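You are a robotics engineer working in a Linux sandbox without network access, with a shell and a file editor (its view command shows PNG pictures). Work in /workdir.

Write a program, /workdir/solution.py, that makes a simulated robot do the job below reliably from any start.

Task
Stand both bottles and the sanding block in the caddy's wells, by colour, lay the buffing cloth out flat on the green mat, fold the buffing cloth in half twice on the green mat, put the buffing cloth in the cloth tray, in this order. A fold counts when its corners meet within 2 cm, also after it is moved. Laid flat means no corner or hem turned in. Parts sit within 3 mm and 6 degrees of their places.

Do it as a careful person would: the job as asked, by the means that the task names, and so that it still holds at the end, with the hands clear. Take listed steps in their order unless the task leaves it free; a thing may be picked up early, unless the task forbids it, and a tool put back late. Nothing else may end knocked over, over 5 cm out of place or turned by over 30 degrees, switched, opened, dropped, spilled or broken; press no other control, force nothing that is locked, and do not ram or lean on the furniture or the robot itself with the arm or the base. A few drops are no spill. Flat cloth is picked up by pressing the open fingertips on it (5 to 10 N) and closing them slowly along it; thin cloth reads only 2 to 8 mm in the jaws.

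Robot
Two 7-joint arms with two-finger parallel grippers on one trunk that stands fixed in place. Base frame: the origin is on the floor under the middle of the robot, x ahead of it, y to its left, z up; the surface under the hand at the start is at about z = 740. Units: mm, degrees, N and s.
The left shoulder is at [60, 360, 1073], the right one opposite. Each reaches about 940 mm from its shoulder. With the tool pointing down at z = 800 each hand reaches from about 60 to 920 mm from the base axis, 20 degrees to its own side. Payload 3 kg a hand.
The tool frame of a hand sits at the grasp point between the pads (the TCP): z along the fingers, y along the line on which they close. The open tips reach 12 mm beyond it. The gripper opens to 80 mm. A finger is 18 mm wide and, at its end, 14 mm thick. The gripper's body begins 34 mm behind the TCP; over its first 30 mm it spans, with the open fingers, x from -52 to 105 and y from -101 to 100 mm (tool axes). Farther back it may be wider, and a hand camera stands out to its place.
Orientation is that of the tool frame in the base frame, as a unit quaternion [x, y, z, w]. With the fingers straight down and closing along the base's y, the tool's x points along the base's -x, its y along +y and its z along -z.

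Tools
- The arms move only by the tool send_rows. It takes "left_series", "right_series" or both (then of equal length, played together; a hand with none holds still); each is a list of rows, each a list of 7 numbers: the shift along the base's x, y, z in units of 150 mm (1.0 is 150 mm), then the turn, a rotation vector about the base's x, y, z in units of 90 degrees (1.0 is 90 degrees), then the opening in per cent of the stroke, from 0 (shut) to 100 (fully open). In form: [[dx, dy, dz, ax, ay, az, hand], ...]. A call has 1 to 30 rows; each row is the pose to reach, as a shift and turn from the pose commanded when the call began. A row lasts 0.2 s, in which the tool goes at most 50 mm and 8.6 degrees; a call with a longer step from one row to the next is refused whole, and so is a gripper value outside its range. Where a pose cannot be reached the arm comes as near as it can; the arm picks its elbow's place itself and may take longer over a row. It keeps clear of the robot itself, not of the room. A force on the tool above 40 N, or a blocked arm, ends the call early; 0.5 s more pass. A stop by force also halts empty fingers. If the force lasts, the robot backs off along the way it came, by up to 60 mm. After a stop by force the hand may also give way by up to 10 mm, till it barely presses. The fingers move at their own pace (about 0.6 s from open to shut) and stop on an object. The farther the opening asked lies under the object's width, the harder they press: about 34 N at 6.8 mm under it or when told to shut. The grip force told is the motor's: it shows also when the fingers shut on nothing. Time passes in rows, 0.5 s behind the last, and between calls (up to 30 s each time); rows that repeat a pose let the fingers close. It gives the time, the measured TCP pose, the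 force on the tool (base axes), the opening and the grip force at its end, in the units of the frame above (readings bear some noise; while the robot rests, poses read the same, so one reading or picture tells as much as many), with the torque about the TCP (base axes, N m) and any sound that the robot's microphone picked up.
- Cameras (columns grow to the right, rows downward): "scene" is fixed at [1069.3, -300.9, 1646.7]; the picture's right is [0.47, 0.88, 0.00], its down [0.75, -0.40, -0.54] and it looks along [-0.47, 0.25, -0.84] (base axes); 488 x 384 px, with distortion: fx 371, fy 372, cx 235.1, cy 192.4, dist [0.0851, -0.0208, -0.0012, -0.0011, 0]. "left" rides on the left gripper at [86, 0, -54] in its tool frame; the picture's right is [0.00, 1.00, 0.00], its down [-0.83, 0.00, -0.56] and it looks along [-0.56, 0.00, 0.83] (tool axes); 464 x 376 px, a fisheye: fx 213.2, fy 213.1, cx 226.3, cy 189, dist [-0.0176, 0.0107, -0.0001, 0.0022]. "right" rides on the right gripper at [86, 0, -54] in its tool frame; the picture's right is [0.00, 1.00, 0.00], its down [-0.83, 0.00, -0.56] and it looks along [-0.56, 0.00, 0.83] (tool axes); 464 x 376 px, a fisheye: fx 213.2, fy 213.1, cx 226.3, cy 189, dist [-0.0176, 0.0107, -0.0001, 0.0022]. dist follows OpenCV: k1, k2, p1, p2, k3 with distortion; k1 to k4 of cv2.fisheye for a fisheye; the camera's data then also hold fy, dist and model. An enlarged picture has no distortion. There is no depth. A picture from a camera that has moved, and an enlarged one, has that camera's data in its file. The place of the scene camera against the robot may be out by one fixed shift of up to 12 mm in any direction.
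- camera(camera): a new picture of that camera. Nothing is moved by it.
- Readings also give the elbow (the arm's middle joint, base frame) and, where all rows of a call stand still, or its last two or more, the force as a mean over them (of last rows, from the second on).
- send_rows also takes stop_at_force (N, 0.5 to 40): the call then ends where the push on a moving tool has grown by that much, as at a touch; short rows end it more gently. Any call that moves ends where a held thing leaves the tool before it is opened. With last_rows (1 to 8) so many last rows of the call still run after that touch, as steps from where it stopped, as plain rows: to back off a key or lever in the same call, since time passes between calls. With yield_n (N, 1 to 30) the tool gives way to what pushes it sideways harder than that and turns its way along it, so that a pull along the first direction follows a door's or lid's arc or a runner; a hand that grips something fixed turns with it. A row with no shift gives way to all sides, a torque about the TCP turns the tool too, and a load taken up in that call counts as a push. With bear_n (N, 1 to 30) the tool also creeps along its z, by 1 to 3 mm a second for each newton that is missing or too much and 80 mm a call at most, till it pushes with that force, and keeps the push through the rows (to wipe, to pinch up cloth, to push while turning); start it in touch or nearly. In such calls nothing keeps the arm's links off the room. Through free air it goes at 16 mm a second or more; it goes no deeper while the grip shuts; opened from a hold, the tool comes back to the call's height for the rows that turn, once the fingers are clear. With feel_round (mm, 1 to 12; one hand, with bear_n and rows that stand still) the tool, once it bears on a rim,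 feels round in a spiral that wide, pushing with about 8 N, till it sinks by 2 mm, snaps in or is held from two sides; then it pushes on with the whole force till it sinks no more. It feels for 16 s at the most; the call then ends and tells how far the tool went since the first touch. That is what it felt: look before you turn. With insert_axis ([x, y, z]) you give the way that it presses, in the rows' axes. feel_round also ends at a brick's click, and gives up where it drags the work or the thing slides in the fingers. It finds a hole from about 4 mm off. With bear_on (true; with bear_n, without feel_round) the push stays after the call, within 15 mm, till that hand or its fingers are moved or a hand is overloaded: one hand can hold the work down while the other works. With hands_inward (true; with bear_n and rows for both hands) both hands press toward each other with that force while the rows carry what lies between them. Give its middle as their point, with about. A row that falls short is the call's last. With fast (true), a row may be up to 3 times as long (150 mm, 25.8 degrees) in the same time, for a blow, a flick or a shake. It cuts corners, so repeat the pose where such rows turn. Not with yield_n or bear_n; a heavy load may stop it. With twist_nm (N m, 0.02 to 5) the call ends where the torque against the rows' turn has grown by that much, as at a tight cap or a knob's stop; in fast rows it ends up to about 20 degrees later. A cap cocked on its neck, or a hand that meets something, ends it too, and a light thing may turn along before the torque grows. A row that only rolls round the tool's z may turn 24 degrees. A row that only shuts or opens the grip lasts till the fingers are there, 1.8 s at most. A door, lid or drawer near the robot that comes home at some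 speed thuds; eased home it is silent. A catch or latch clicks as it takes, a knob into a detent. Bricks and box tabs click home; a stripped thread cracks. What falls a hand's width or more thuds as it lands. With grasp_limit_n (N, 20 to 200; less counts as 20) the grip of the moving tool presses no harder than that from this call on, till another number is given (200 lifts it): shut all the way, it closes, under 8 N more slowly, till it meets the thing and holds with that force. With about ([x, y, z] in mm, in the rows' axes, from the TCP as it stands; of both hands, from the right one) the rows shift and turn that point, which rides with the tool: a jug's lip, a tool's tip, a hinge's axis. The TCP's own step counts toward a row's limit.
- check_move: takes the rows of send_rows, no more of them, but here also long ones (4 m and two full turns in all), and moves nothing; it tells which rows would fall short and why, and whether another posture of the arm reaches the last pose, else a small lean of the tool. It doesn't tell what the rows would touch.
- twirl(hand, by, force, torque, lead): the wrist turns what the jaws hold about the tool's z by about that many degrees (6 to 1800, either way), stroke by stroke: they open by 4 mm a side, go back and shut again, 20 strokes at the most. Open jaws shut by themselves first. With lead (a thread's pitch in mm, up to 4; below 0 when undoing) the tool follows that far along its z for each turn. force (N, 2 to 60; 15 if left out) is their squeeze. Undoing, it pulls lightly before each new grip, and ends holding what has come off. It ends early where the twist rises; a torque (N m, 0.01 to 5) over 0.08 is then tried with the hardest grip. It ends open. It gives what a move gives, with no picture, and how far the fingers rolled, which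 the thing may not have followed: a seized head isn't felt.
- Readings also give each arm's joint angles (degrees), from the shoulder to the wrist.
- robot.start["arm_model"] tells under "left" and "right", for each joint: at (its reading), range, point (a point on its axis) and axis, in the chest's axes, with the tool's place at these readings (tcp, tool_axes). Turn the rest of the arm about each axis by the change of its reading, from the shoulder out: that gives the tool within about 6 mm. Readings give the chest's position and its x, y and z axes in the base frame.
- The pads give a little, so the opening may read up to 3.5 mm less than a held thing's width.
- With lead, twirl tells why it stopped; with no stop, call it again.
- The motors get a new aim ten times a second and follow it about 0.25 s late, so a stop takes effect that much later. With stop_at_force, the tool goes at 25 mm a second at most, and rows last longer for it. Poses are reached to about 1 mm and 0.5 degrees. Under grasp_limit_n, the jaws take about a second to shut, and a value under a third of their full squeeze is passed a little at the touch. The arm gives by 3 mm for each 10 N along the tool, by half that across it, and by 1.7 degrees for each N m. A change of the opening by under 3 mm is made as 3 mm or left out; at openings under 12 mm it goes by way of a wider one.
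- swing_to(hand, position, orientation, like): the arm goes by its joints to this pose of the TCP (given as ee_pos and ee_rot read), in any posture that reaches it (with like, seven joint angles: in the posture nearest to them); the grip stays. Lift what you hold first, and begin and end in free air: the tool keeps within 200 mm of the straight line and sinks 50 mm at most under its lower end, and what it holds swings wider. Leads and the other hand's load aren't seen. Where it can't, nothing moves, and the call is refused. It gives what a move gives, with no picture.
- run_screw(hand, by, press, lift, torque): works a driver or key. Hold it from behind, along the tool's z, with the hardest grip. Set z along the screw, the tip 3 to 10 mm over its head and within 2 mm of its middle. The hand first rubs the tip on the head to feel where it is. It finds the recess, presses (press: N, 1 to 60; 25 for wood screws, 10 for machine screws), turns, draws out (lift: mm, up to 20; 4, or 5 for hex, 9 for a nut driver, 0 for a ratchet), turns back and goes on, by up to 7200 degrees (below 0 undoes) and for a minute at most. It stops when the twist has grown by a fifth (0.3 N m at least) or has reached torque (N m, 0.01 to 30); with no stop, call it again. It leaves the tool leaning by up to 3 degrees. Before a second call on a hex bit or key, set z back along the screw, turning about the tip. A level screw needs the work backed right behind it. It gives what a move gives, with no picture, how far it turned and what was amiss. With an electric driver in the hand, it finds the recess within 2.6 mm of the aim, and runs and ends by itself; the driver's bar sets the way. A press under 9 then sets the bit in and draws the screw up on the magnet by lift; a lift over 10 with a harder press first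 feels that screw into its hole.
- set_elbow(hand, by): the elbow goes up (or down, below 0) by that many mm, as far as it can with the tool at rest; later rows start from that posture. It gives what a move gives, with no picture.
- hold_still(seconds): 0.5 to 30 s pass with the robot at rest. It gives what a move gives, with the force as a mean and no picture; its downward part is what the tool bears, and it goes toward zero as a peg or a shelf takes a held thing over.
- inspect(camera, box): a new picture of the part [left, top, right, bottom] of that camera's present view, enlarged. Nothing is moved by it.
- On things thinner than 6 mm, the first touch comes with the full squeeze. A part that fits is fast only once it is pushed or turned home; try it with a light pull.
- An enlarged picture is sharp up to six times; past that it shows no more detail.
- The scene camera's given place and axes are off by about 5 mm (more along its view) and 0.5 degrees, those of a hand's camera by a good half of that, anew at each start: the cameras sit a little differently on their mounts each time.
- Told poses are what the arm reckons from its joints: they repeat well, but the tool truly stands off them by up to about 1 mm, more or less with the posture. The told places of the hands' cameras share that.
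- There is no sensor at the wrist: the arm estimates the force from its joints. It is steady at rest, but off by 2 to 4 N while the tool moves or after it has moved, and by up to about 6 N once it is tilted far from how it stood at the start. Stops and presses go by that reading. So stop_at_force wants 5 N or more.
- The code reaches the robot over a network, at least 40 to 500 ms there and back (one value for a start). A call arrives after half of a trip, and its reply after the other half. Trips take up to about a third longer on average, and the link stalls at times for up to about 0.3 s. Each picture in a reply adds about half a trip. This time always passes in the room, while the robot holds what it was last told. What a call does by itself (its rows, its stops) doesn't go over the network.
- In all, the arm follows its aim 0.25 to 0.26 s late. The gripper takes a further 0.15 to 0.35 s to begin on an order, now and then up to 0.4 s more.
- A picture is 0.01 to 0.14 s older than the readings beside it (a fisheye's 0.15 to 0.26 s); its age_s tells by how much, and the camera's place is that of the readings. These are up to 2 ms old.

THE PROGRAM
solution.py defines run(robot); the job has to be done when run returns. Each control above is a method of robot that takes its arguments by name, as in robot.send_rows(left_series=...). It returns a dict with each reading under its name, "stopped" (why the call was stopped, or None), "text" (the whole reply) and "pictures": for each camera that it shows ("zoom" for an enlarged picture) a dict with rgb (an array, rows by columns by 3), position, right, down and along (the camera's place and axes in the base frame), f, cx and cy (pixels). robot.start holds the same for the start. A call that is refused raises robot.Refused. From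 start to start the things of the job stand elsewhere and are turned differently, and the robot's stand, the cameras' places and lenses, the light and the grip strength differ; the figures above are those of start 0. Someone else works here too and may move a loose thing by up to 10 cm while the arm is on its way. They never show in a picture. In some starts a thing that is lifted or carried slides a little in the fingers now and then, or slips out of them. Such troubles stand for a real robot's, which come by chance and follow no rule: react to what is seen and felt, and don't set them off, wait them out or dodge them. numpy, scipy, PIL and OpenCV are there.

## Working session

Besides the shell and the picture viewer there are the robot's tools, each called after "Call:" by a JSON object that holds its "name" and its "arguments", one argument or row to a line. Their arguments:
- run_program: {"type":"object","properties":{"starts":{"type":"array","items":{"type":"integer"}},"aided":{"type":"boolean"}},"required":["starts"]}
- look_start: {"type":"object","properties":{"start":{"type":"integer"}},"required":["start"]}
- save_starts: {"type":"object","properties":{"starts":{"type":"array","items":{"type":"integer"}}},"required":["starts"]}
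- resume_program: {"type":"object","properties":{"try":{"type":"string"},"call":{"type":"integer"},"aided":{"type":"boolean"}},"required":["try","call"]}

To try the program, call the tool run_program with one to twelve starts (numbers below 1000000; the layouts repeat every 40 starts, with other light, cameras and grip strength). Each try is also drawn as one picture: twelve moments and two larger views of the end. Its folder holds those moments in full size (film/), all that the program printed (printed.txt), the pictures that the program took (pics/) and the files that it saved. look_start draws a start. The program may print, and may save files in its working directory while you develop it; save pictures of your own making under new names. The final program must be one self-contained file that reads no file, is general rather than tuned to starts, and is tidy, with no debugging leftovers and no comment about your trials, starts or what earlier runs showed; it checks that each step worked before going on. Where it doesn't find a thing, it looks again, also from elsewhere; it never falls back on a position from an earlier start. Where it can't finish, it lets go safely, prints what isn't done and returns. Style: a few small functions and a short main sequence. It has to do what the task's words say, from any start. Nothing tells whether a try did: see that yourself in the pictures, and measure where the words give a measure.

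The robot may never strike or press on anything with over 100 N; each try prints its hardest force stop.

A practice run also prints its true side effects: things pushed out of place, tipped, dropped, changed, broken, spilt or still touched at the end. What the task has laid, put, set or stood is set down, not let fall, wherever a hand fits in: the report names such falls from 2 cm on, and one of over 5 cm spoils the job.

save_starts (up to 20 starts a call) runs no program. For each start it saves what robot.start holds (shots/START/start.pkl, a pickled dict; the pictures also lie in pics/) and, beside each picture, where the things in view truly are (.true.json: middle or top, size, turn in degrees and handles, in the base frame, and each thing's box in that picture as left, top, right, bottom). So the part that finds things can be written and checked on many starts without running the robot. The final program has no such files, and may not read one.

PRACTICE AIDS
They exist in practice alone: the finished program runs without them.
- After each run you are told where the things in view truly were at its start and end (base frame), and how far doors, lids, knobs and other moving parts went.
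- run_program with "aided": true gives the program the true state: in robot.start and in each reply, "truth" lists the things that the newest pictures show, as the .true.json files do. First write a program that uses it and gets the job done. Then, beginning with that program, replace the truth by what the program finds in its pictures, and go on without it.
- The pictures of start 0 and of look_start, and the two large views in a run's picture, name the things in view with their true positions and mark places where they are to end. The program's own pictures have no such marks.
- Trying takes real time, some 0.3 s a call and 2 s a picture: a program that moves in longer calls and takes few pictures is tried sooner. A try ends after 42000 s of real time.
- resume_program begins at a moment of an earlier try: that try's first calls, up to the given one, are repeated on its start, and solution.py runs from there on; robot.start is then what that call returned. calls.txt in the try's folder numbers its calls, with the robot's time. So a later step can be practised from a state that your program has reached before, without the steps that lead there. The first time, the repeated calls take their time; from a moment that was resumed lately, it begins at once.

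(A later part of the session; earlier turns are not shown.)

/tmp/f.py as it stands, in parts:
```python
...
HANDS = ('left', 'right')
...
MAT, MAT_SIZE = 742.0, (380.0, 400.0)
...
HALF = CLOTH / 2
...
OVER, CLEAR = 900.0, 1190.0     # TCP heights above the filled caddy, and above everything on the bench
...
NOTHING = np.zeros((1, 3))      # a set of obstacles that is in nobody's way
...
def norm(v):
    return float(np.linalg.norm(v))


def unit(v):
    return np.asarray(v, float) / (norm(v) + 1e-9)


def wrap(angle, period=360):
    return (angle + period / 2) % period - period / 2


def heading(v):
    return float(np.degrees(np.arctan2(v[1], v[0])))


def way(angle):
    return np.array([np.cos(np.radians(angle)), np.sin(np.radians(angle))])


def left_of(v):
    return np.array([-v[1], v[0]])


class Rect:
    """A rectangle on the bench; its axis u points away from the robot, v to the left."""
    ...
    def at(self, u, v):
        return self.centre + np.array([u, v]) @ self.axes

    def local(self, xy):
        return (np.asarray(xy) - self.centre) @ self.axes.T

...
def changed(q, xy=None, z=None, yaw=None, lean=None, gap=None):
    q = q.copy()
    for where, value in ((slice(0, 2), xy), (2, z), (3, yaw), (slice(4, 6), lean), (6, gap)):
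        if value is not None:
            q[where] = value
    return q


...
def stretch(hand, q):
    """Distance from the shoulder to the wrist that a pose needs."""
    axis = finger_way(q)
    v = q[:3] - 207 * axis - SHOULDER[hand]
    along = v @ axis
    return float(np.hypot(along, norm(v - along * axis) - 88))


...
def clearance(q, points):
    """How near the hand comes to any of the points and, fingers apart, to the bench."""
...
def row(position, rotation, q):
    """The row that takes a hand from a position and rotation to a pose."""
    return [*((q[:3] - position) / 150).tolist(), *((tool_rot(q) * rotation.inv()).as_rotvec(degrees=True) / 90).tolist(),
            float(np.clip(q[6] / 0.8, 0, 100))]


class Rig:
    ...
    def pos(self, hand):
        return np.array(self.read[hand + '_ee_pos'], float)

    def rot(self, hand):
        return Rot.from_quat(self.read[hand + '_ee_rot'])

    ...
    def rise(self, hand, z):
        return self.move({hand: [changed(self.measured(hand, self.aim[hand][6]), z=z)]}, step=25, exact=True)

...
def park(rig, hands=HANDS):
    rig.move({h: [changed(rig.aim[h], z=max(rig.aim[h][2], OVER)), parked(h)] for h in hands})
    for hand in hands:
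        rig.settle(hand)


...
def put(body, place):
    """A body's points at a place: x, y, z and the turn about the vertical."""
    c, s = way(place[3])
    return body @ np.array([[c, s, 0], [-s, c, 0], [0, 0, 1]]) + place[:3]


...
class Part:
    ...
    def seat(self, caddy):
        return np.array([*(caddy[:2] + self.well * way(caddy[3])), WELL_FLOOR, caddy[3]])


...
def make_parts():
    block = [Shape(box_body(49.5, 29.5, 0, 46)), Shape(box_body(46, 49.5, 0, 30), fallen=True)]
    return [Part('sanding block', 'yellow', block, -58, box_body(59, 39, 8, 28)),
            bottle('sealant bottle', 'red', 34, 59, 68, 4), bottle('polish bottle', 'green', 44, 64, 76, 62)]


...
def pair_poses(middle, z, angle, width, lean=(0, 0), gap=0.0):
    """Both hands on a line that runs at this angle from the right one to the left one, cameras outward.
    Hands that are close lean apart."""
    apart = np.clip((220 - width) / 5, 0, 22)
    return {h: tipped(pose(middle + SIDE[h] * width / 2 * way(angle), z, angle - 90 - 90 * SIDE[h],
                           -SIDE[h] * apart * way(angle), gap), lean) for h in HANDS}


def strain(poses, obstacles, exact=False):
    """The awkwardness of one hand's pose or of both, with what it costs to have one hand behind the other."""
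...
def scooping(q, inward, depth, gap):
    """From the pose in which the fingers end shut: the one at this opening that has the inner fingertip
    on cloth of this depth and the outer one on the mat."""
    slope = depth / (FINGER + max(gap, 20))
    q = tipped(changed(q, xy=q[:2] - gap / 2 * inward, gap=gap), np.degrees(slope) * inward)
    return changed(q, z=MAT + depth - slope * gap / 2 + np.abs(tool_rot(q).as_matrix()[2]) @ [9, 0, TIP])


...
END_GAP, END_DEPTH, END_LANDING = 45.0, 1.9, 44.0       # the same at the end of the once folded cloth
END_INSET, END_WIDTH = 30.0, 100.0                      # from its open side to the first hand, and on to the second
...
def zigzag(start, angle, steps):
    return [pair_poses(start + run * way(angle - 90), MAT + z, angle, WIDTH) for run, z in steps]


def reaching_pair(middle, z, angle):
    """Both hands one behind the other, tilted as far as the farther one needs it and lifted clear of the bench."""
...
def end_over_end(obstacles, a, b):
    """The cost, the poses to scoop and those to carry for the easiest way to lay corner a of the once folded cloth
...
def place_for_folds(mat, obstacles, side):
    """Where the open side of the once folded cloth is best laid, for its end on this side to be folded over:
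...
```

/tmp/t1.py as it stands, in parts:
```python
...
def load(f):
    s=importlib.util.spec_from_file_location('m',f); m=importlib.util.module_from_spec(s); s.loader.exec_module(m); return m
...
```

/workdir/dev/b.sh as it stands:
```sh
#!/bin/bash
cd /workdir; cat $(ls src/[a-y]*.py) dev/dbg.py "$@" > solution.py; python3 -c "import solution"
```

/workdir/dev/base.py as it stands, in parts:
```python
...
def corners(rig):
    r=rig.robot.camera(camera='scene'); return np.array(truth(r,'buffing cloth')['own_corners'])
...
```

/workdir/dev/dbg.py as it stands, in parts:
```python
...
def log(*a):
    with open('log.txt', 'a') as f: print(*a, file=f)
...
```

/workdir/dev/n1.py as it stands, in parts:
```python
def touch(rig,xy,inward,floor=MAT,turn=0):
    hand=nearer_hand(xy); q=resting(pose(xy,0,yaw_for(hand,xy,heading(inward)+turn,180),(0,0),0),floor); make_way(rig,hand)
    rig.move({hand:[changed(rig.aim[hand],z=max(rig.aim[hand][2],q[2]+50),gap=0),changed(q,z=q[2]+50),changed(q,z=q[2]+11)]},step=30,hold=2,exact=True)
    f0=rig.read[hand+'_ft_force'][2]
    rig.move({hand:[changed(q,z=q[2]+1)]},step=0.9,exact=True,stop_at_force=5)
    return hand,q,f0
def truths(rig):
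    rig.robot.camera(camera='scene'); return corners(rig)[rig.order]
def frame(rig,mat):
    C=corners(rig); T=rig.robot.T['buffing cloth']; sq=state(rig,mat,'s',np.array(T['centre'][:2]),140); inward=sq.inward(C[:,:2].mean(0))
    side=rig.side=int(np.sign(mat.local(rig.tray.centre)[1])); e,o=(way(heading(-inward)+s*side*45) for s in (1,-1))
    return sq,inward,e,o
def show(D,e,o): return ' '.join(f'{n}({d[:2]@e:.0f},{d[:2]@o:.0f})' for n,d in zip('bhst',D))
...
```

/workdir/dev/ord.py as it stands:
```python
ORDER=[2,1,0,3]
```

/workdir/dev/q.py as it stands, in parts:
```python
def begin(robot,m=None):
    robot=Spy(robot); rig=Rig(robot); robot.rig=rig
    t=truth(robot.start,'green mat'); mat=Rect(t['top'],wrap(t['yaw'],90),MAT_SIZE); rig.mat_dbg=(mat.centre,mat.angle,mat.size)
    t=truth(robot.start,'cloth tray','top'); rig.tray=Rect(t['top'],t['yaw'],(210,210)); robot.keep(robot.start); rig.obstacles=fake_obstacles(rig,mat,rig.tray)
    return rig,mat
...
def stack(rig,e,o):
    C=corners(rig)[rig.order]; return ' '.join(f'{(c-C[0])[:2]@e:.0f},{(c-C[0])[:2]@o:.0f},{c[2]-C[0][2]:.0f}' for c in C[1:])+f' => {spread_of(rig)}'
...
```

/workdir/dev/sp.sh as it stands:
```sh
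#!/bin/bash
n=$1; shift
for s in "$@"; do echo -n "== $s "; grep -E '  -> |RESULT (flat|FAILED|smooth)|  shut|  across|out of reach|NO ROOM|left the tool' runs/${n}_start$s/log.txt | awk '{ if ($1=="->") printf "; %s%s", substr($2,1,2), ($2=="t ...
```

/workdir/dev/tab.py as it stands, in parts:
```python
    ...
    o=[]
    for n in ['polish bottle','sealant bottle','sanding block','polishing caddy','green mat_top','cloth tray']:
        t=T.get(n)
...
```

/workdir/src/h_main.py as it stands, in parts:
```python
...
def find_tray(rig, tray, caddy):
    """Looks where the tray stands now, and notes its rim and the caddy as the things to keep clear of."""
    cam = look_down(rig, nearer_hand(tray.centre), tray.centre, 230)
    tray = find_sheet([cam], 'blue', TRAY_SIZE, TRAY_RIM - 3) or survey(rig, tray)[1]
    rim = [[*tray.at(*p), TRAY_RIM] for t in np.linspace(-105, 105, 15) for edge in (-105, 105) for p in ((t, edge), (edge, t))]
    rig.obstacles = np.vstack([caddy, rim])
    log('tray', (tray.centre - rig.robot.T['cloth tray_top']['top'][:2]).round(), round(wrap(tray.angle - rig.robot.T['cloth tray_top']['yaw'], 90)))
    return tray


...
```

```bash
cd /workdir && cat > dev/n2.py <<'EOF'
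def run(robot):
    rig,mat=begin(robot); sq,inward,e,o=frame(rig,mat); rig.order=ORDER; a,r=unit(e-o),-inward
    C=truths(rig); print(stack(rig,a,r))
    for up,rows in ((1.5,12),(0,12),(-3,12),(-6,25),(0,25),(1.5,25),(2.5,12),(0,5),(2.5,1),(1.5,1),(0,1),(-3,1)):
        line=f'up{up} n{rows}:'
        for d in (-a,a):
            xy=C[2:,:2].mean(0)+38*inward; hand,q,f0=touch(rig,xy,inward); z=rig.pos(hand)[2]-q[2]
            R=[[0,0,up/150,0,0,0,0]]*2+[[*(15*d*(i+1)/rows/150).tolist(),up/150,0,0,0,0] for i in range(rows)]
            rig.read=rig.robot.send_rows(**{hand+'_series':R}); f2=rig.read[hand+'_ft_force'][2]; st=rig.read['stopped']
            rig.rise(hand,q[2]+60); N=truths(rig); line+=f' z{z:.1f} f{f2-f0:.0f} '+show(N-C,a,r)[7:]+(' STOP' if st else '')+' |'; C=N
        print(line,stack(rig,a,r).split('=')[0])
EOF
dev/b.sh dev/q.py dev/ord.py dev/n1.py dev/n2.py
```

```text
(no output)
```

Call:
{"name": "resume_program", "arguments": {
  "try": "186_start95",
  "call": 329,
  "aided": true
}}

```text
start 95: the program ran to its end; ended at 913 s after 126 calls; force stops 0; side effects: none; picture: runs/188_start95/film.png
truly, at the start (base frame, mm): polish bottle middle [963.0, -306.0, 790.0], turned 12.0 degrees; sealant bottle middle [618.0, -353.0, 786.0], turned -155.0 degrees; sanding block middle [696.0, -257.0, 763.0], turned -53.0 degrees; buffing cloth middle [751.0, 13.0, 763.0], its own corners [[817.0, -12.0, 743.0], [830.0, 69.0, 770.0], [699.0, -29.0, 749.0], [746.0, -82.0, 745.0]], 22% lying open; green mat top [724.0, 32.0, 742.0], turned 98.0 degrees; cloth tray top [680.0, 388.0, 744.0], turned 114.0 degrees; wiring chart middle [545.0, -790.0, 930.0], turned 98.0 degrees; cloth tray middle [680.0, 388.0, 752.0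], turned 114.0 degrees; right lamp cluster middle [679.0, -565.0, 804.0], turned 98.0 degrees; breakout box middle [699.0, -769.0, 786.0], turned 98.0 degrees
truly, at the end (base frame, mm): polish bottle middle [892.0, -217.0, 798.0], turned -21.0 degrees; sealant bottle middle [835.0, -225.0, 794.0], turned 154.0 degrees; sanding block middle [772.0, -234.0, 771.0], turned -172.0 degrees; buffing cloth middle [674.0, -21.0, 747.0], its own corners [[661.0, -126.0, 743.0], [626.0, -104.0, 744.0], [618.0, -101.0, 743.0], [615.0, -101.0, 750.0]], 29% lying open; green mat top [724.0, 32.0, 742.0], turned 98.0 degrees; cloth tray top [680.0, 388.0, 744.0], turned 114.0 degrees; polishing caddy middle [830.0, -226.0, 754.0], turned -172.0 degrees; red plug middle [767.0, -482.0, 746.0], turned 98.0 degrees
-1,-3,4 23,-1,0 4,-4,11 => (24, 24)
up1.5 n12: z6.2 f2 h(0,0) s(-1,-0) t(-13,-0) | z6.0 f-0 h(0,0) s(1,0) t(14,1) | -1,-3,4 23,-1,0 5,-4,12 
up0 n12: z6.0 f4 h(0,0) s(-10,1) t(-17,-0) | z5.9 f3 h(6,0) s(13,-0) t(16,1) | 5,-3,2 27,-1,0 4,-3,12 
up-3 n12: z6.1 f6 h(-1,0) s(-8,-0) t(-15,-1) | z5.9 f6 h(7,-0) s(9,1) t(16,1) | 11,-2,1 28,-0,0 5,-4,12 
up-6 n25: z5.9 f9 h(-1,0) s(-2,0) t(-17,-0) | z5.8 f12 h(4,0) s(7,-0) t(15,0) | 14,-2,2 33,-0,0 3,-4,11 
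up0 n25: z5.9 f1 h(-2,0) s(-3,1) t(-17,-0) | z6.1 f3 h(3,-1) s(7,-0) t(16,2) | 15,-2,1 36,0,0 1,-2,9 
up1.5 n25: z6.0 f4 h(-2,0) s(-2,0) t(-15,-0) | z5.9 f0 h(0,0) s(2,-0) t(15,1) | 12,-2,2 36,0,0 2,-1,8 
up2.5 n12: z6.0 f0 h(0,0) s(0,0) t(-6,-1) | z5.9 f-2 h(0,0) s(0,0) t(6,0) | 12,-2,2 36,0,0 1,-2,8 
up0 n5: z5.8 f2 h(-7,0) s(-8,1) t(-16,-1) | z6.1 f2 h(4,0) s(8,-1) t(14,2) | 9,-2,2 36,0,0 -0,-1,8 
up2.5 n1: z5.9 f-0 h(-1,0) s(-3,1) t(-4,-0) | z5.8 f-0 h(0,0) s(1,0) t(4,0) | 8,-1,2 34,1,0 -0,-1,8 
up1.5 n1: z5.7 f0 h(0,0) s(0,0) t(-17,-1) | z5.8 f1 h(0,0) s(13,-0) t(16,3) | 8,-1,1 48,1,0 -1,0,8 
up0 n1: z5.9 f0 h(0,0) s(-7,1) t(-16,-1) | z5.5 f2 h(0,0) s(8,-1) t(14,1) | 8,-1,1 48,2,0 -3,1,6 
up-3 n1: z6.0 f5 h(0,0) s(-8,1) t(-15,-0) | z5.9 f7 h(0,0) s(9,-0) t(15,1) | 8,-1,1 50,2,0 -3,1,7
```

```bash
cd /workdir && cat > dev/n2.py <<'EOF'
def run(robot):
    rig,mat=begin(robot); sq,inward,e,o=frame(rig,mat); rig.order=ORDER; a,r=unit(e-o),-inward
    C=truths(rig); print(stack(rig,a,r)); K=sq.corners[np.argmax(sq.corners@a)]; V=sq.corners[np.argmax(sq.corners@inward)]; K2=sq.corners[np.argmin(sq.corners@a)]
    for name,xy,up in (('c1 18',K+18*o-28*e,0),('c1 18',K+18*o-28*e,-3),('c1 35',K+35*o-28*e,0),('c1 10',K+10*o-28*e,0),('c1 18',K+18*o-28*e,1.5),('spine',K2+20*e-28*o,0)):
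        line=f'{name} up{up}:'; w=left_of(xy-V)/209; w*=np.sign(w@a); rows=5
        for d in (-w,w):
            hand,q,f0=touch(rig,xy-(d@a>0)*15*d,e); z=rig.pos(hand)[2]-q[2]
            R=[[0,0,up/150,0,0,0,0]]*2+[[*(15*d*(i+1)/rows/150).tolist(),up/150,0,0,0,0] for i in range(rows)]
            rig.read=rig.robot.send_rows(**{hand+'_series':R}); f2=rig.read[hand+'_ft_force'][2]; st=rig.read['stopped']
            rig.rise(hand,q[2]+60); N=truths(rig); line+=f' z{z:.1f} f{f2-f0:.0f} '+show(N-C,a,r)[7:]+(' STOP' if st else '')+' |'; C=N
        print(line,stack(rig,a,r).split('=')[0])
EOF
dev/b.sh dev/q.py dev/ord.py dev/n1.py dev/n2.py
```

```text
(no output)
```

Call:
{"name": "resume_program", "arguments": {
  "try": "186_start95",
  "call": 329,
  "aided": true
}}

```text
start 95: the program ran to its end; ended at 799 s after 67 calls; force stops 0; side effects: none; picture: runs/189_start95/film.png
truly, at the start (base frame, mm): polish bottle middle [963.0, -306.0, 790.0], turned 12.0 degrees; sealant bottle middle [618.0, -353.0, 786.0], turned -155.0 degrees; sanding block middle [696.0, -257.0, 763.0], turned -53.0 degrees; buffing cloth middle [751.0, 13.0, 763.0], its own corners [[817.0, -12.0, 743.0], [830.0, 69.0, 770.0], [699.0, -29.0, 749.0], [746.0, -82.0, 745.0]], 22% lying open; green mat top [724.0, 32.0, 742.0], turned 98.0 degrees; cloth tray top [680.0, 388.0, 744.0], turned 114.0 degrees; wiring chart middle [545.0, -790.0, 930.0], turned 98.0 degrees; cloth tray middle [680.0, 388.0, 752.0], turned 114.0 degrees; right lamp cluster middle [679.0, -565.0, 804.0], turned 98.0 degrees; breakout box middle [699.0, -769.0, 786.0], turned 98.0 degrees
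truly, at the end (base frame, mm): polish bottle middle [892.0, -217.0, 798.0], turned -21.0 degrees; sealant bottle middle [835.0, -225.0, 794.0], turned 154.0 degrees; sanding block middle [772.0, -234.0, 771.0], turned -172.0 degrees; buffing cloth middle [675.0, -19.0, 746.0], its own corners [[655.0, -119.0, 743.0], [619.0, -99.0, 746.0], [618.0, -101.0, 743.0], [633.0, -107.0, 752.0]], 28% lying open; green mat top [724.0, 32.0, 742.0], turned 98.0 degrees; cloth tray top [680.0, 388.0, 744.0], turned 114.0 degrees; polishing caddy middle [830.0, -226.0, 754.0], turned -172.0 degrees; cloth tray middle [680.0, 388.0, 752.0], turned 114.0 degrees
-1,-3,4 23,-1,0 4,-4,11 => (24, 24)
c1 18 up0: z5.9 f2 h(0,0) s(0,1) t(-1,0) | z5.6 f1 h(0,0) s(8,-1) t(9,-0) | -1,-3,4 31,-1,0 12,-4,12 
c1 18 up-3: z5.5 f4 h(0,0) s(0,0) t(-3,1) | z5.4 f5 h(0,0) s(8,-1) t(9,-0) | -1,-3,4 40,-2,0 17,-3,10 
c1 35 up0: z5.8 f2 h(0,0) s(-5,1) t(-6,1) | z5.6 f3 h(0,1) s(4,-0) t(6,-1) | -0,-2,4 39,-1,0 17,-3,11 
c1 10 up0: z10.9 f-4 h(0,0) s(1,-0) t(4,-1) | z5.4 f1 h(0,0) s(1,0) t(7,-0) | -0,-2,3 41,-1,0 28,-5,9 
c1 18 up1.5: z5.6 f0 h(0,0) s(0,0) t(-3,3) | z5.4 f0 h(0,0) s(0,0) t(3,-1) | -0,-2,3 41,-1,0 28,-2,8 
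spine up0: z12.3 f-1 h(0,0) s(0,0) t(-12,1) | z12.6 f-2 h(0,0) s(0,0) t(0,0) | -0,-2,3 41,-1,0 16,-2,9
```

```bash
cd /workdir && cat > dev/y1.py <<'EOF'
import glob,re,sys,numpy as np
def vec(s): return np.array([float(x) for x in s.split(',')])
def ar(v): return np.array([(v[0]-v[1])/2**.5,(v[0]+v[1])/2**.5,v[2]])
def cycles(pats):
  for d in [d for p in pats for d in sorted(glob.glob(f'runs/{p}_start*'))]:
    c={'sq':[],'tr':[],'n':0}; n=0
    try: L=open(d+'/log.txt').read().split('\n')
    except: continue
    for l in L+['RESULT flat']:
        w=l.split()
        if len(w)<2 or w[0]!='RESULT': continue
        if w[1]=='flat':
            if c['sq'] and 'A' in c and 'B' in c: c['d']=d[5:].replace('start','')+'.%d'%n; yield c
            n+=1; c={'sq':[],'tr':[],'n':n}
        elif w[1] in('stripA','stripB'): c[w[1][-1]]=vec(w[2]); c.setdefault(w[1][-1]+'0',vec(w[2]))
        elif w[1] in('shut','up','spine','laid'): c[w[1]]=[vec(x) for x in w[2:5]]
        elif w[1]=='fold2': c['w']=float(w[4]),float(w[5]); c['cost']=int(w[3]); c['near']=w[2]
        elif w[1] in('square','tray'): c[w[1][:2]].append(np.array([ar(vec(x)) for x in w[2:5]]))
if __name__=='__main__':
  C=[c for c in cycles(sys.argv[1:]) if np.abs(c['sq'][-1][:,:2]).max()<40]
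  f=lambda v:np.round(v,1)
  for sel,name in ((lambda c:c['n']<=1,'first'),(lambda c:c['n']>1,'later')):
    D=[c for c in C if sel(c)]; print(name,len(D))
    for k,g in (('A0',lambda c:c['A0'][:2]),('B0',lambda c:c['B0'][:2]),('A',lambda c:c['A'][:2]),('B',lambda c:c['B'][:2]),('sq0 a',lambda c:c['sq'][0][:,0]),('sq0 r',lambda c:c['sq'][0][:,1]),('sq a',lambda c:c['sq'][-1][:,0]),('sq r',lambda c:c['sq'][-1][:,1]),('sq z',lambda c:c['sq'][-1][:,2])):
        X=np.array([g(c) for c in D]); print('  ',k,f(X.mean(0)),f(X.std(0)))
    D=[c for c in D if c['tr']]
    for k,g in (('dtray a',lambda c:(c['tr'][0]-c['sq'][-1])[:,0]),('dtray r',lambda c:(c['tr'][0]-c['sq'][-1])[:,1]),('tr a',lambda c:c['tr'][-1][:,0]),('tr r',lambda c:c['tr'][-1][:,1]),('tr z',lambda c:c['tr'][-1][:,2])):
        X=np.array([g(c) for c in D]); print('  ',k,len(X),f(X.mean(0)),f(X.std(0)))
  X=np.array([[1,c['A'][0]-13,c['A'][1],c['B'][0],c['B'][1]] for c in C])
  for name,y in (('s_a',[c['sq'][0][1,0] for c in C]),('s-t/2',[c['sq'][-1][1,0]-c['sq'][-1][2,0]/2 for c in C]),('s-t',[c['sq'][-1][1,0]-c['sq'][-1][2,0] for c in C])):
    k=np.linalg.lstsq(X,y,rcond=None)[0]; print(name,k.round(2),'sd',np.std(y).round(1),np.std(y-X@k).round(1))
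EOF
python3 dev/y1.py 170 172 179 186
```

```text
first 33
   A0 [ 6.1 -4. ] [7.  9.2]
   B0 [-2.8 -6.6] [ 7.3 10.9]
   A [10.6  2.1] [5.5 6.4]
   B [ 1.5 -1. ] [3.3 5.3]
   sq0 a [ 2.1  3.9 -2.3] [4.4 8.9 9. ]
   sq0 r [ -1.2  -4.9 -17.4] [ 4.5  5.7 10.2]
   sq a [ 2.3  5.9 -0.6] [4.8 9.3 6.7]
   sq r [ 0.1  1.  -2.3] [4.7 7.2 7.4]
   sq z [ 2.5  4.5 10.5] [2.5 4.1 5.7]
   dtray a 27 [ 0.1  0.9 -4.1] [3.2 4.1 7.2]
   dtray r 27 [ -1.1  -4.7 -10.1] [3.3 3.6 5. ]
   tr a 27 [4.  8.6 0.8] [ 4.8 11.7  8.6]
   tr r 27 [ 0.2  0.6 -4.7] [4.2 7.5 5.5]
   tr z 27 [ 2.2  4.4 10.6] [2.8 4.5 5.6]
later 17
   A0 [11.2  3.8] [7.1 9.7]
   B0 [-0.2 -6.1] [6.4 8.2]
   A [13.4  6.4] [4.4 5.7]
   B [0.9 0.2] [4.4 4.6]
   sq0 a [-1.7  1.5 -3.6] [ 8.7 11.8  9.9]
   sq0 r [ -1.8  -2.4 -17. ] [ 4.9  6.3 11.3]
   sq a [ 0.1  6.7 -0.1] [9.8 9.4 5.6]
   sq r [ 1.   6.  -1.7] [4.  5.7 7.1]
   sq z [ 2.9  3.8 11. ] [3.1 4.7 6.9]
   dtray a 11 [ 0.8  3.  -6.4] [1.9 7.5 9.9]
   dtray r 11 [ -1.2  -4.9 -10.7] [2.2 7.1 5.1]
   tr a 11 [ 4.6 11.4 -1.3] [8.  8.4 7.7]
   tr r 11 [ 0.3  3.9 -3.5] [5.  7.7 6.4]
   tr z 11 [2.2 4.5 8.6] [3.4 5.2 6.4]
s_a [ 4.87 -0.43 -0.66  0.04  0.19] sd 10.1 9.1
s-t/2 [ 8.16 -0.23 -0.41 -0.47  0.  ] sd 8.0 7.3
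s-t [ 8.48 -0.23 -0.41 -0.52  0.04] sd 7.9 7.1
```

```bash
cd /workdir && cat > dev/n2.py <<'EOF'
def run(robot):
    rig,mat=begin(robot); sq,inward,e,o=frame(rig,mat); rig.order=ORDER; a,r=unit(e-o),-inward
    C=truths(rig); print(stack(rig,a,r)); K=sq.corners[np.argmax(sq.corners@a)]; V=sq.corners[np.argmax(sq.corners@inward)]
    for name,xy,sg in (('ratchet',None,-1),('ratchet',None,-1),('ratchet',None,1),('ratchet',None,1),('c45',K+45*o-30*e,-1),('c45',K+55*o-30*e,1),('c70',K+70*o-30*e,-1),('c70',K+80*o-30*e,1),('c35',K+35*o-30*e,-1),('c35/60',K+35*o-60*e,-1)):
        rat=xy is None
        if rat: xy=C[2:,:2].mean(0)+42*inward-8*sg*a
        w=left_of(xy-V)/209; w*=np.sign(w@a)*sg*(25 if rat else 22)
        hand,q,f0=touch(rig,xy,inward); z=rig.pos(hand)[2]-q[2]
        P=[(0,-1.5)]+[(t,-1.5) for t in np.linspace(0,1,9)]+([(1,1.3)]+[(t,1.3) for t in np.linspace(1,0,9)] if rat else [])
        rig.read=rig.robot.send_rows(**{hand+'_series':[[*(t*w/150).tolist(),up/150,0,0,0,0] for t,up in P]}); st=rig.read['stopped']
        rig.rise(hand,q[2]+60); N=truths(rig); print(name,sg,f' z{z:.1f} '+show(N-C,a,r)[7:]+(' STOP' if st else ''),'|',stack(rig,a,r).split('=')[0]); C=N
EOF
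dev/b.sh dev/q.py dev/ord.py dev/n1.py dev/n2.py
```

```text
(no output)
```

Call:
{"name": "resume_program", "arguments": {
  "try": "186_start95",
  "call": 329,
  "aided": true
}}

```text
start 95: the program ran to its end; ended at 792 s after 56 calls; force stops 0; side effects: none; picture: runs/190_start95/film.png
truly, at the start (base frame, mm): polish bottle middle [963.0, -306.0, 790.0], turned 12.0 degrees; sealant bottle middle [618.0, -353.0, 786.0], turned -155.0 degrees; sanding block middle [696.0, -257.0, 763.0], turned -53.0 degrees; buffing cloth middle [751.0, 13.0, 763.0], its own corners [[817.0, -12.0, 743.0], [830.0, 69.0, 770.0], [699.0, -29.0, 749.0], [746.0, -82.0, 745.0]], 22% lying open; green mat top [724.0, 32.0, 742.0], turned 98.0 degrees; cloth tray top [680.0, 388.0, 744.0], turned 114.0 degrees; wiring chart middle [545.0, -790.0, 930.0], turned 98.0 degrees; cloth tray middle [680.0, 388.0, 752.0], turned 114.0 degrees; right lamp cluster middle [679.0, -565.0, 804.0], turned 98.0 degrees; breakout box middle [699.0, -769.0, 786.0], turned 98.0 degrees
truly, at the end (base frame, mm): polish bottle middle [892.0, -217.0, 798.0], turned -21.0 degrees; sealant bottle middle [835.0, -225.0, 794.0], turned 154.0 degrees; sanding block middle [772.0, -234.0, 771.0], turned -172.0 degrees; buffing cloth middle [674.0, -19.0, 747.0], its own corners [[665.0, -126.0, 743.0], [628.0, -103.0, 745.0], [618.0, -101.0, 743.0], [611.0, -94.0, 751.0]], 30% lying open; green mat top [724.0, 32.0, 742.0], turned 98.0 degrees; cloth tray top [680.0, 388.0, 744.0], turned 114.0 degrees; polishing caddy middle [830.0, -226.0, 754.0], turned -172.0 degrees; cloth tray middle [680.0, 388.0, 752.0], turned 114.0 degrees
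-1,-3,4 23,-1,0 4,-4,11 => (24, 24)
ratchet -1  z5.9 h(0,0) s(-7,0) t(-7,-1) | -1,-3,3 17,-1,0 -4,-5,13 
ratchet -1  z5.8 h(-3,1) s(-3,1) t(-4,-0) | -4,-3,2 14,1,0 -7,-5,12 
ratchet 1  z5.9 h(1,0) s(9,1) t(-0,1) | -2,-2,4 22,2,2 -8,-4,12 
ratchet 1  z5.8 h(0,0) s(9,1) t(5,1) | -2,-2,3 32,3,0 -3,-3,12 
c45 -1  z5.6 h(0,0) s(1,-0) t(-8,1) | -2,-2,3 33,2,0 -10,-2,9 
c45 1  z6.0 h(7,-0) s(8,-1) t(13,0) | 4,-2,3 40,1,0 2,-2,11 
c70 -1  z5.5 h(0,0) s(-1,0) t(-15,1) | 4,-2,3 39,2,1 -13,-1,6 
c70 1  z5.5 h(6,0) s(14,-2) t(17,0) | 10,-2,2 53,0,1 4,-1,10 
c35 -1  z5.4 h(0,0) s(0,0) t(-9,0) | 10,-2,2 53,0,0 -5,-1,7 
c35/60 -1  z4.8 h(-0,-1) s(0,0) t(-5,-2) | 10,-3,2 53,0,0 -9,-3,8
```

```bash
cd /workdir; for s in 88 86; do echo "=== $s"; grep -B9 'FAILED the first fold was not made' runs/186_start$s/log.txt | grep -v 'as much as\|quad\|slack\|^d[0-9]\|RESULT smooth' | cut -c1-170; done | head -40
```

```text
=== 88
settle left [15.2, -34.0, -18.8, 132.0, -10.2, 80.6, 0.9] -> [-9.8, -31.8, 0.6, 132.2, 0.2, 79.4, -9.1] 1.9 None
  pressed [(0.2, 6.7, -0.24), (-0.1, 6.9, 0.09)]
  level left -0.47
  level left 0.39
  level right -0.09
  shut [2.5, 2.1] call 225
  corners [527. 277.] [559. -12.] [-4. 13.]
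  corners [528. 278.] [558. -11.] [ 1. -5.]
  NO ROOM left [564.0, 248.0, 764.0, -84.0, 0.0, -2.0, 0.0]
RESULT FAILED the first fold was not made real 934
--
  pressed [(0.3, 5.8, -0.33), (-0.4, 8.3, -0.39)]
  level left -0.69
  level left -0.3
  level right 1.1
  level right -0.28
  shut [2.1, 3.4] call 1236
  corners [521. 269.] [565. -15.] [-4.  8.]
  corners [523. 269.] [568. -14.] [ 4. -6.]
  NO ROOM left [561.0, 243.0, 764.0, -81.0, 0.0, -2.0, 0.0]
RESULT FAILED the first fold was not made real 4730
=== 86
  pressed [(-0.4, 6.6, 0.05), (-0.4, 8.3, 0.14)]
  level left -0.45
  level left -0.46
  level left -0.56
  level left -0.22
  level right -0.17
  STOP call 673 stopped in row 9 (left hand): the force on the tool passed its limit at 43 N (the readings are from after the stop); the commanded pose is now the measure
  shut [26.5, 2.8] call 674
  STOP call 675 stopped in row 3 (left hand): the held thing left the tool; the commanded pose is now the measured one
RESULT FAILED the first fold was not made real 2174
--
RESULT flat [288. 296.] 9 5 0.95 758.0 call 1850 real 5798
  pressed [(-0.0, 6.5, 0.18), (-0.1, 7.5, 0.05)]
  level left 0.36
  level right -0.09
  shut [2.0, 2.8] call 1861
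  corners [607. -10.] [ 541. -279.] [-4. 25.]
```

```bash
cd /workdir; F='as much as\|quad\|slack\|^d[0-9]\|RESULT smooth\|settle\|level\|RESULT strip'; grep -B3 'FAILED the first fold was not made' runs/186_start86/log.txt | tail -3 | cut -c1-150; for s in 96 88 86; do echo "=== $s"; grep -B22 'FAILED the second fold was not made' runs/186_start$s/log.txt | grep -v "$F" | tail -9| cut -c1-230; done; echo; grep -B32 'FAILED the corners of the first' runs/186_start86/log.txt | grep -v "$F" | tail -5 | cut -c1-200;  dev/sp.sh 186 96 92 85 | sed 's/\[[0-9/]*\]/#/g; s/##*/#/g'
```

```text
  corners [607. -11.] [ 542. -280.] [-1. -7.]
  NO ROOM left [633.0, -45.0, 764.0, -104.0, -0.0, -2.0, 0.0]
RESULT FAILED the first fold was not made real 5870
=== 96
RESULT shape [144. 301.] 7 9 call 323
  call 326 left hand out of reach, approached as far as the arm can: row 4 (row 4: the arm is stretched; short by 9.0 mm and 0.0 degrees)
RESULT shape [144. 301.] 7 9 call 331
  nudge [4. 5.] 3.3 1.8 3.4
  nudge [6. 6.] 3.3 0.1 2.6
  nudge [4. 7.] 3.6 0.9 2.0
RESULT shape [145. 302.] 7 9 call 370
  call 373 left hand out of reach, approached as far as the arm can: row 3 (row 3: the arm is stretched; short by 8.0 mm and 1.0 degrees)
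RESULT FAILED the second fold was not made real 1257
=== 88
RESULT shape [137. 296.] 12 16 call 513
  nudge [-4.  4.] 3.2 0.6 2.7
  nudge [ 7. -2.] 3.7 2.6 3.6
RESULT shape [136. 296.] 7 26 call 543
  pressed [(-0.2, 11.5, -0.23), (-0.0, 9.2, 0.04)]
  shut [0.0] call 560
RESULT FAILED the second fold was not made real 2099
=== 86
RESULT shape [140. 298.] 6 7 call 2263
  call 2266 left hand out of reach, approached as far as the arm can: row 3 (row 3: the arm is stretched; short by 8.0 mm and 1.0 degrees)
RESULT shape [140. 298.] 6 7 call 2271
RESULT shape [140. 298.] 6 7 call 2281
  call 2284 left hand out of reach, approached as far as the arm can: row 3 (row 3: the arm is stretched; short by 10.0 mm and 1.0 degrees)
RESULT shape [140. 299.] 7 7 call 2289
RESULT shape [140. 298.] 7 7 call 2299
  call 2302 left hand out of reach, approached as far as the arm can: row 3 (row 3: the arm is stretched; short by 6.0 mm and 1.0 degrees)
RESULT FAILED the second fold was not made real 7196

  nudge [-9.  3.] 2.8 0.2 3.0
  nudge [11.  7.] 3.3 -0.6 0.9
  nudge [10.  7.] 3.2 1.2 1.6
  nudge [10.  6.] 2.9 0.1 1.9
RESULT FAILED the corners of the first fold do not meet real 2657
== 96 ; ti.; ti.L(9.6); ti.; ti.; ti.; ti.; sl309w186; SQ52w207#<flat>RRR<FAILED>; ti.; ti.; ti.; ti.; ti.; ti.; ti.; ti.; ti.; ti.; ti.; ti.; ti.; ti.; ti.L; SQ181w196#R; SQ173w210#R; sl142w203RR; ti.; sl355w141; ti.; sl278w172; SQ89w197#; SQ205w203L#R; sl164w200RR; ti.; ti.; sl335w142; sl212w196; SQ66w196#R#; SQ133w215#R#; sl158w219(0.0 2.2)#; SQ183w194#; SQ186w214(9.4 2.2)#; sl188w214; sl137w232; SQ113w206#; SQ165w214#; sl179w204L(2.5 10.3)L; ti.; sl368w135; ti.; sl321w142; ti.; sl270w137<FAILED>
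== 92 ; ti.; sl296w135; sl208w172; SQ83w201#<flat>(8.5)<FAILED>; ti.; ti.; ti.(10.3); SQ225w200; ti.L; sl290w127L(10.3 2.9); SQ108w200#<flat>(10.9)<FAILED>; ti.N; ti.L; ti.; ti.L; sl294w83(10.2 2.2); SQ217w190#<flat>L<FAILED>; ti.; ti.; ti.; ti.; sl315w82; ti.; ti.; ti.; sl354w141; ti.; ti.; sl310w142(8.1 1.8); ti.; sl317w140; ti.; sl386w80; ti.; sl372w130; sl282w161(11.2 3.6); sl238w208; SQ115w207L(8.4 2.4)#<flat>L(10.7)<FAILED>; ti.N; ti.; ti.; sl268w152; ti.; ti.; ti.; sl348w82; sl265w137L; sl252w162; sl120w242; SQ99w208#; SQ55w203#<flat>LL(10.3)<FAILED>
== 85 ; ti.; ti.; sl178w153; SQ52w199#; SQ4w209#<flat><FAILED>; ti.; ti.; ti.L; sl288w151; ti.L; ti.; ti.; ti.(8.8); sl335w108RRRR; ti.; sl317w142(8.5 2.4); SQ80w203#<flat><FAILED>; ti.; ti.; sl281w88; SQ192w207#<flat>(11.2)<FAILED>; ti.; ti.; ti.; ti.; ti.; ti.; ti.; sl230w236; SQ98w199#; SQ107w213#; sl100w215; SQ84w217#<flat>(10.2 2.7)L<FAILED>; ti.; ti.; ti.L; ti.; ti.; ti.; sl355w142(10.2 10.5); sl291w172; sl153w198; ti.; sl315w80; SQ132w195#<flat>L(10.2)(10.9)<FAILED>
```

```bash
cd /workdir; grep -m2 '  corners' runs/186_start96/log.txt; cat > dev/y2.py <<'EOF'
import sys,pickle,glob,json,numpy as np,importlib.util
s=importlib.util.spec_from_file_location('m','/tmp/f.py'); S=importlib.util.module_from_spec(s); s.loader.exec_module(S)
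from multiprocessing import Pool
def layout(n):
    T={}
    for f in glob.glob(f'shots/{n}/pics/*.true.json'):
        J=json.load(open(f))
        for t in (J if isinstance(J,list) else J.get('things',J)): T[t['name']+('_top' if 'top' in t else '')]=t
    m,t=T['green mat_top'],T['cloth tray_top']; mat=S.Rect(m['top'],S.wrap(m['yaw'],90),S.MAT_SIZE); tray=S.Rect(t['top'],t['yaw'],(210,210))
    return mat,tray
def obst(mat,tray):
    sd=-np.sign(mat.local(tray.centre)[1]); caddy=np.array([*mat.at(-70*sd,270*sd),740,mat.angle+90+90*sd]); parts=S.make_parts()
    P=[S.put(p.shape.skin,p.seat(caddy)) for p in parts]+[S.put(p.sleeve[1::2],caddy) for p in parts]
    P.append([[*tray.at(*p),765] for t in np.linspace(-105,105,15) for e in (-105,105) for p in ((t,e),(e,t))])
    return np.vstack(P),int(-sd)
def one(n):
    mat,tray=layout(n); O,side=obst(mat,tray); start,angle=S.place_for_folds(mat,O,side); end=side*S.HALF*S.way(angle)
    cost,spots,path=S.end_over_end(O,start+end,start-end); inward=S.unit(-end)
    sc={h:S.scooping(q,inward,1.9,45) for h,q in spots.items()}; z=S.zigzag(start-end/25,angle,[(S.LANDING,22)])[0]
    near=min(S.HANDS,key=lambda h:S.norm(spots[h][:2]-start-end))
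    return f'{n} mat{mat.centre.round().astype(int)} {mat.angle:.0f} side{side} place{mat.local(start).round().astype(int)} turn{side*(angle-90-mat.angle):.0f} c{cost:.0f} near {near[0]} stretch{max(S.stretch(h,q) for h,q in sc.items()):.0f} lean{[round(S.norm(q[4:6])) for q in sc.values()]} clr scoop{min(S.clearance(q,O) for q in sc.values()):.0f} land{min(S.clearance(q,O) for q in path[-1].values()):.0f} f1 {min(S.clearance(q,O) for q in z.values()):.0f} cross{abs(S.wrap(S.heading(sc["left"]-sc["right"])-90)):.0f}'
if __name__=='__main__':
    for l in Pool(2).map(one,[int(a) for a in sys.argv[1:]] or range(20)): print(l)
EOF
python3 dev/y2.py
```

```text
  corners [545. 249.] [599. -40.] [15.  7.]
  corners [546. 249.] [598. -40.] [ 1. -6.]
0 mat[609 -15] 0 side1 place[-154    8] turn6 c91 near r stretch549 lean[22, 22] clr scoop23 land56 f1 57 cross84
1 mat[676  40] 0 side-1 place[-139   -8] turn12 c200 near l stretch610 lean[22, 22] clr scoop13 land16 f1 48 cross78
2 mat[634  75] 2 side1 place[-139   -8] turn12 c71 near r stretch583 lean[22, 22] clr scoop13 land56 f1 55 cross76
3 mat[650 -18] 3 side1 place[-154    8] turn6 c126 near r stretch579 lean[22, 22] clr scoop23 land44 f1 57 cross81
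4 mat[695 -17] -4 side-1 place[-167  -24] turn6 c133 near l stretch592 lean[22, 22] clr scoop12 land44 f1 47 cross80
5 mat[686  50] -4 side1 place[-125  -24] turn18 c163 near r stretch607 lean[22, 22] clr scoop13 land28 f1 40 cross76
6 mat[ 748 -235] -14 side-1 place[-181    8] turn-0 c324 near l stretch713 lean[29, 15] clr scoop9 land35 f1 22 cross76
7 mat[705  66] 6 side1 place[-139    8] turn12 c118 near r stretch613 lean[22, 22] clr scoop19 land36 f1 57 cross72
8 mat[728 127] 10 side-1 place[-181    8] turn-0 c173 near r stretch702 lean[15, 29] clr scoop9 land35 f1 22 cross80
9 mat[695 104] 8 side-1 place[-181    8] turn-0 c110 near r stretch701 lean[22, 22] clr scoop21 land35 f1 22 cross82
10 mat[627  96] -3 side1 place[-125  -24] turn18 c63 near r stretch597 lean[22, 22] clr scoop14 land56 f1 40 cross75
11 mat[698 151] -2 side1 place[-110  -24] turn24 c88 near r stretch672 lean[22, 22] clr scoop23 land44 f1 39 cross68
12 mat[680   2] 2 side-1 place[-125    8] turn18 c183 near l stretch604 lean[22, 22] clr scoop13 land16 f1 46 cross74
13 mat[638  34] -2 side1 place[-139   -8] turn12 c85 near r stretch568 lean[22, 22] clr scoop23 land56 f1 55 cross80
14 mat[709 166] -9 side1 place[-123  -40] turn24 c127 near r stretch695 lean[22, 22] clr scoop23 land42 f1 28 cross75
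15 mat[724  32] 8 side1 place[-139    8] turn12 c195 near r stretch612 lean[22, 22] clr scoop13 land9 f1 57 cross70
16 mat[739 107] 11 side-1 place[-181   24] turn-0 c366 near r stretch712 lean[15, 29] clr scoop9 land20 f1 6 cross79
17 mat[ 688 -132] -5 side-1 place[-125    8] turn18 c62 near l stretch643 lean[22, 22] clr scoop13 land48 f1 46 cross67
18 mat[653  34] 7 side1 place[-154    8] turn6 c91 near r stretch557 lean[22, 22] clr scoop13 land56 f1 57 cross77
19 mat[613  19] -1 side1 place[-154    8] turn6 c79 near r stretch555 lean[22, 22] clr scoop21 land56 f1 57 cross85
```

```bash
cd /workdir; grep -l check_move dev/*.py; cat > dev/n3.py <<'EOF'
import re
def run(robot):
    rig,mat=begin(robot); park(rig); rig.obstacles=NOTHING; once=True
    for ay in (-330,-180,-30):
      for ax in (580,640,700):
        line=f'a({ax},{ay}):'
        for cross in (70,78,86,94,102):
            a=np.array([ax,ay],float); inward=way(cross); across=-left_of(inward); start=a+80*across; angle=90+wrap(heading(-across)-90)
            spots=pair_poses(start+40*inward,MAT+17,angle,END_WIDTH); sc={h:scooping(q,inward,END_DEPTH,END_GAP) for h,q in spots.items()}
            path=[reaching_pair(start+r*inward,MAT+z,angle) for r,z in ((105,88),(HALF,108),(200,96),(252,48))]
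            st=[{h:changed(q,z=OVER) for h,q in sc.items()},sc,spots]+path
            r=rig.robot.check_move(**{h+'_series':[row(rig.pos(h),rig.rot(h),s[h]) for s in st] for h in HANDS})
            if once: print({k:v for k,v in r.items() if k!='truth'}); once=False
            log(ax,ay,cross,r['text']); bad=sorted(set(re.findall(r'row (\d)',r['text'])))
            line+=f' {cross}:{strain(sc,NOTHING,True):.0f}+{strain(path[-1],NOTHING,True):.0f}'+('X'+''.join(bad) if bad else '')
        print(line)
EOF
dev/b.sh dev/q.py dev/n3.py
```

```text
dev/k5.py
```

Call:
{"name": "run_program", "arguments": {
  "starts": [56],
  "aided": true
}}

```text
start 56: the program ran to its end; ended at 29 s after 48 calls; force stops 0; side effects: none; picture: runs/191_start56/film.png
truly, at the start (base frame, mm): polish bottle middle [577.0, 441.0, 790.0], turned 43.0 degrees; sealant bottle middle [776.0, 553.0, 786.0], turned -138.0 degrees; sanding block middle [706.0, 540.0, 763.0], turned -161.0 degrees; buffing cloth middle [726.0, 51.0, 761.0], its own corners [[687.0, 90.0, 743.0], [637.0, 21.0, 757.0], [748.0, 90.0, 748.0], [761.0, 142.0, 745.0]], 20% lying open; green mat top [739.0, 107.0, 742.0], turned -79.0 degrees; cloth tray top [715.0, -262.0, 744.0], turned -65.0 degrees; cloth tray middle [715.0, -262.0, 752.0], turned -65.0 degrees; blue test lead middle [530.0, 719.0, 742.0]; red test lead middle [549.0, 621.0, 742.0]
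truly, at the end (base frame, mm): polish bottle middle [577.0, 441.0, 790.0], turned 43.0 degrees; sealant bottle middle [776.0, 553.0, 786.0], turned -138.0 degrees; sanding block middle [706.0, 540.0, 763.0], turned -161.0 degrees; buffing cloth middle [726.0, 51.0, 761.0], its own corners [[687.0, 90.0, 743.0], [637.0, 21.0, 757.0], [748.0, 90.0, 748.0], [761.0, 142.0, 745.0]], 20% lying open; green mat top [739.0, 107.0, 742.0], turned -79.0 degrees; cloth tray top [715.0, -262.0, 744.0], turned -65.0 degrees
{'stopped': None, 'text': 'left hand would fall short: row 1, 2, 3 (row 1: the arm is stretched; short by 19.0 mm and 1.0 degrees; another posture of the arm reaches the last pose)', 'left hand would fall short': 'row 1, 2, 3 (row 1: the arm is stretched; short by 19.0 mm and 1.0 degrees; another posture of the arm reaches the last pose)', 'pictures': {}}
a(580,-330): 70:954+147X1 78:1018+159X1 86:1117+172X12 94:1251+181X1 102:1419+196X1
a(640,-330): 70:1750+483X13 78:1958+322X12 86:2140+323X12 94:2293+325X1 102:2422+330X1
a(700,-330): 70:3822+1756X1 78:4053+1369X1 86:4255+912X1 94:4426+528X1 102:4571+519X1
a(580,-180): 70:22+472 78:61+260 86:119+267 94:194+258X1 102:284+258X1
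a(640,-180): 70:241+1628X3 78:537+1358X2 86:792+1014X1 94:1004+599X1 102:1168+424X1
a(700,-180): 70:1915+2832X12 78:2231+2552X1 86:2519+2195X1 94:2776+1765X1 102:3000+1266X1
a(580,-30): 70:53+2122X6 78:169+1979X3 86:504+1759X3 94:799+1466X1 102:1049+1099X1
a(640,-30): 70:969+3184X1 78:1355+3021X1 86:1702+2779X1 94:2007+2461X1 102:2264+2069X1
a(700,-30): 70:2181+4305X1 78:2584+4125X1 86:2949+3864X1 94:3269+3525X1 102:3539+3113X1
```

```bash
cd /workdir; cut -c1-330 runs/191_start56/log.txt | grep 'row [0-9]' | awk 'NR%5==1' | head -6
```

```text
580 -330 70 left hand would fall short: row 1, 2, 3 (row 1: the arm is stretched; short by 19.0 mm and 1.0 degrees; another posture of the arm reaches the last pose)
right hand would fall short: row 1, 2, 3, 4, 5, 6, 7 (row 1: the arm would meet the other arm; short by 110.0 mm and 47.0 degrees; another posture of the arm reaches the last pose)
640 -330 78 left hand would fall short: row 1, 2, 3, 4 (row 1: the arm is stretched; short by 67.0 mm and 2.0 degrees; another posture of the arm reaches the last pose)
right hand would fall short: row 1, 2, 3, 4, 5, 6, 7 (row 1: the arm would meet the other arm; short by 116.0 mm and 45.0 degrees; another posture of the arm reaches the last pose)
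700 -330 78 left hand would fall short: row 1, 2, 3, 4 (row 1: the arm is stretched; short by 116.0 mm and 4.0 degrees; another posture of the arm reaches the last pose)
right hand would fall short: row 1, 2, 3, 4, 5, 6, 7 (row 1: the arm would meet the other arm; short by 128.0 mm and 45.0 degrees; another posture of the arm reaches the last pose)
```

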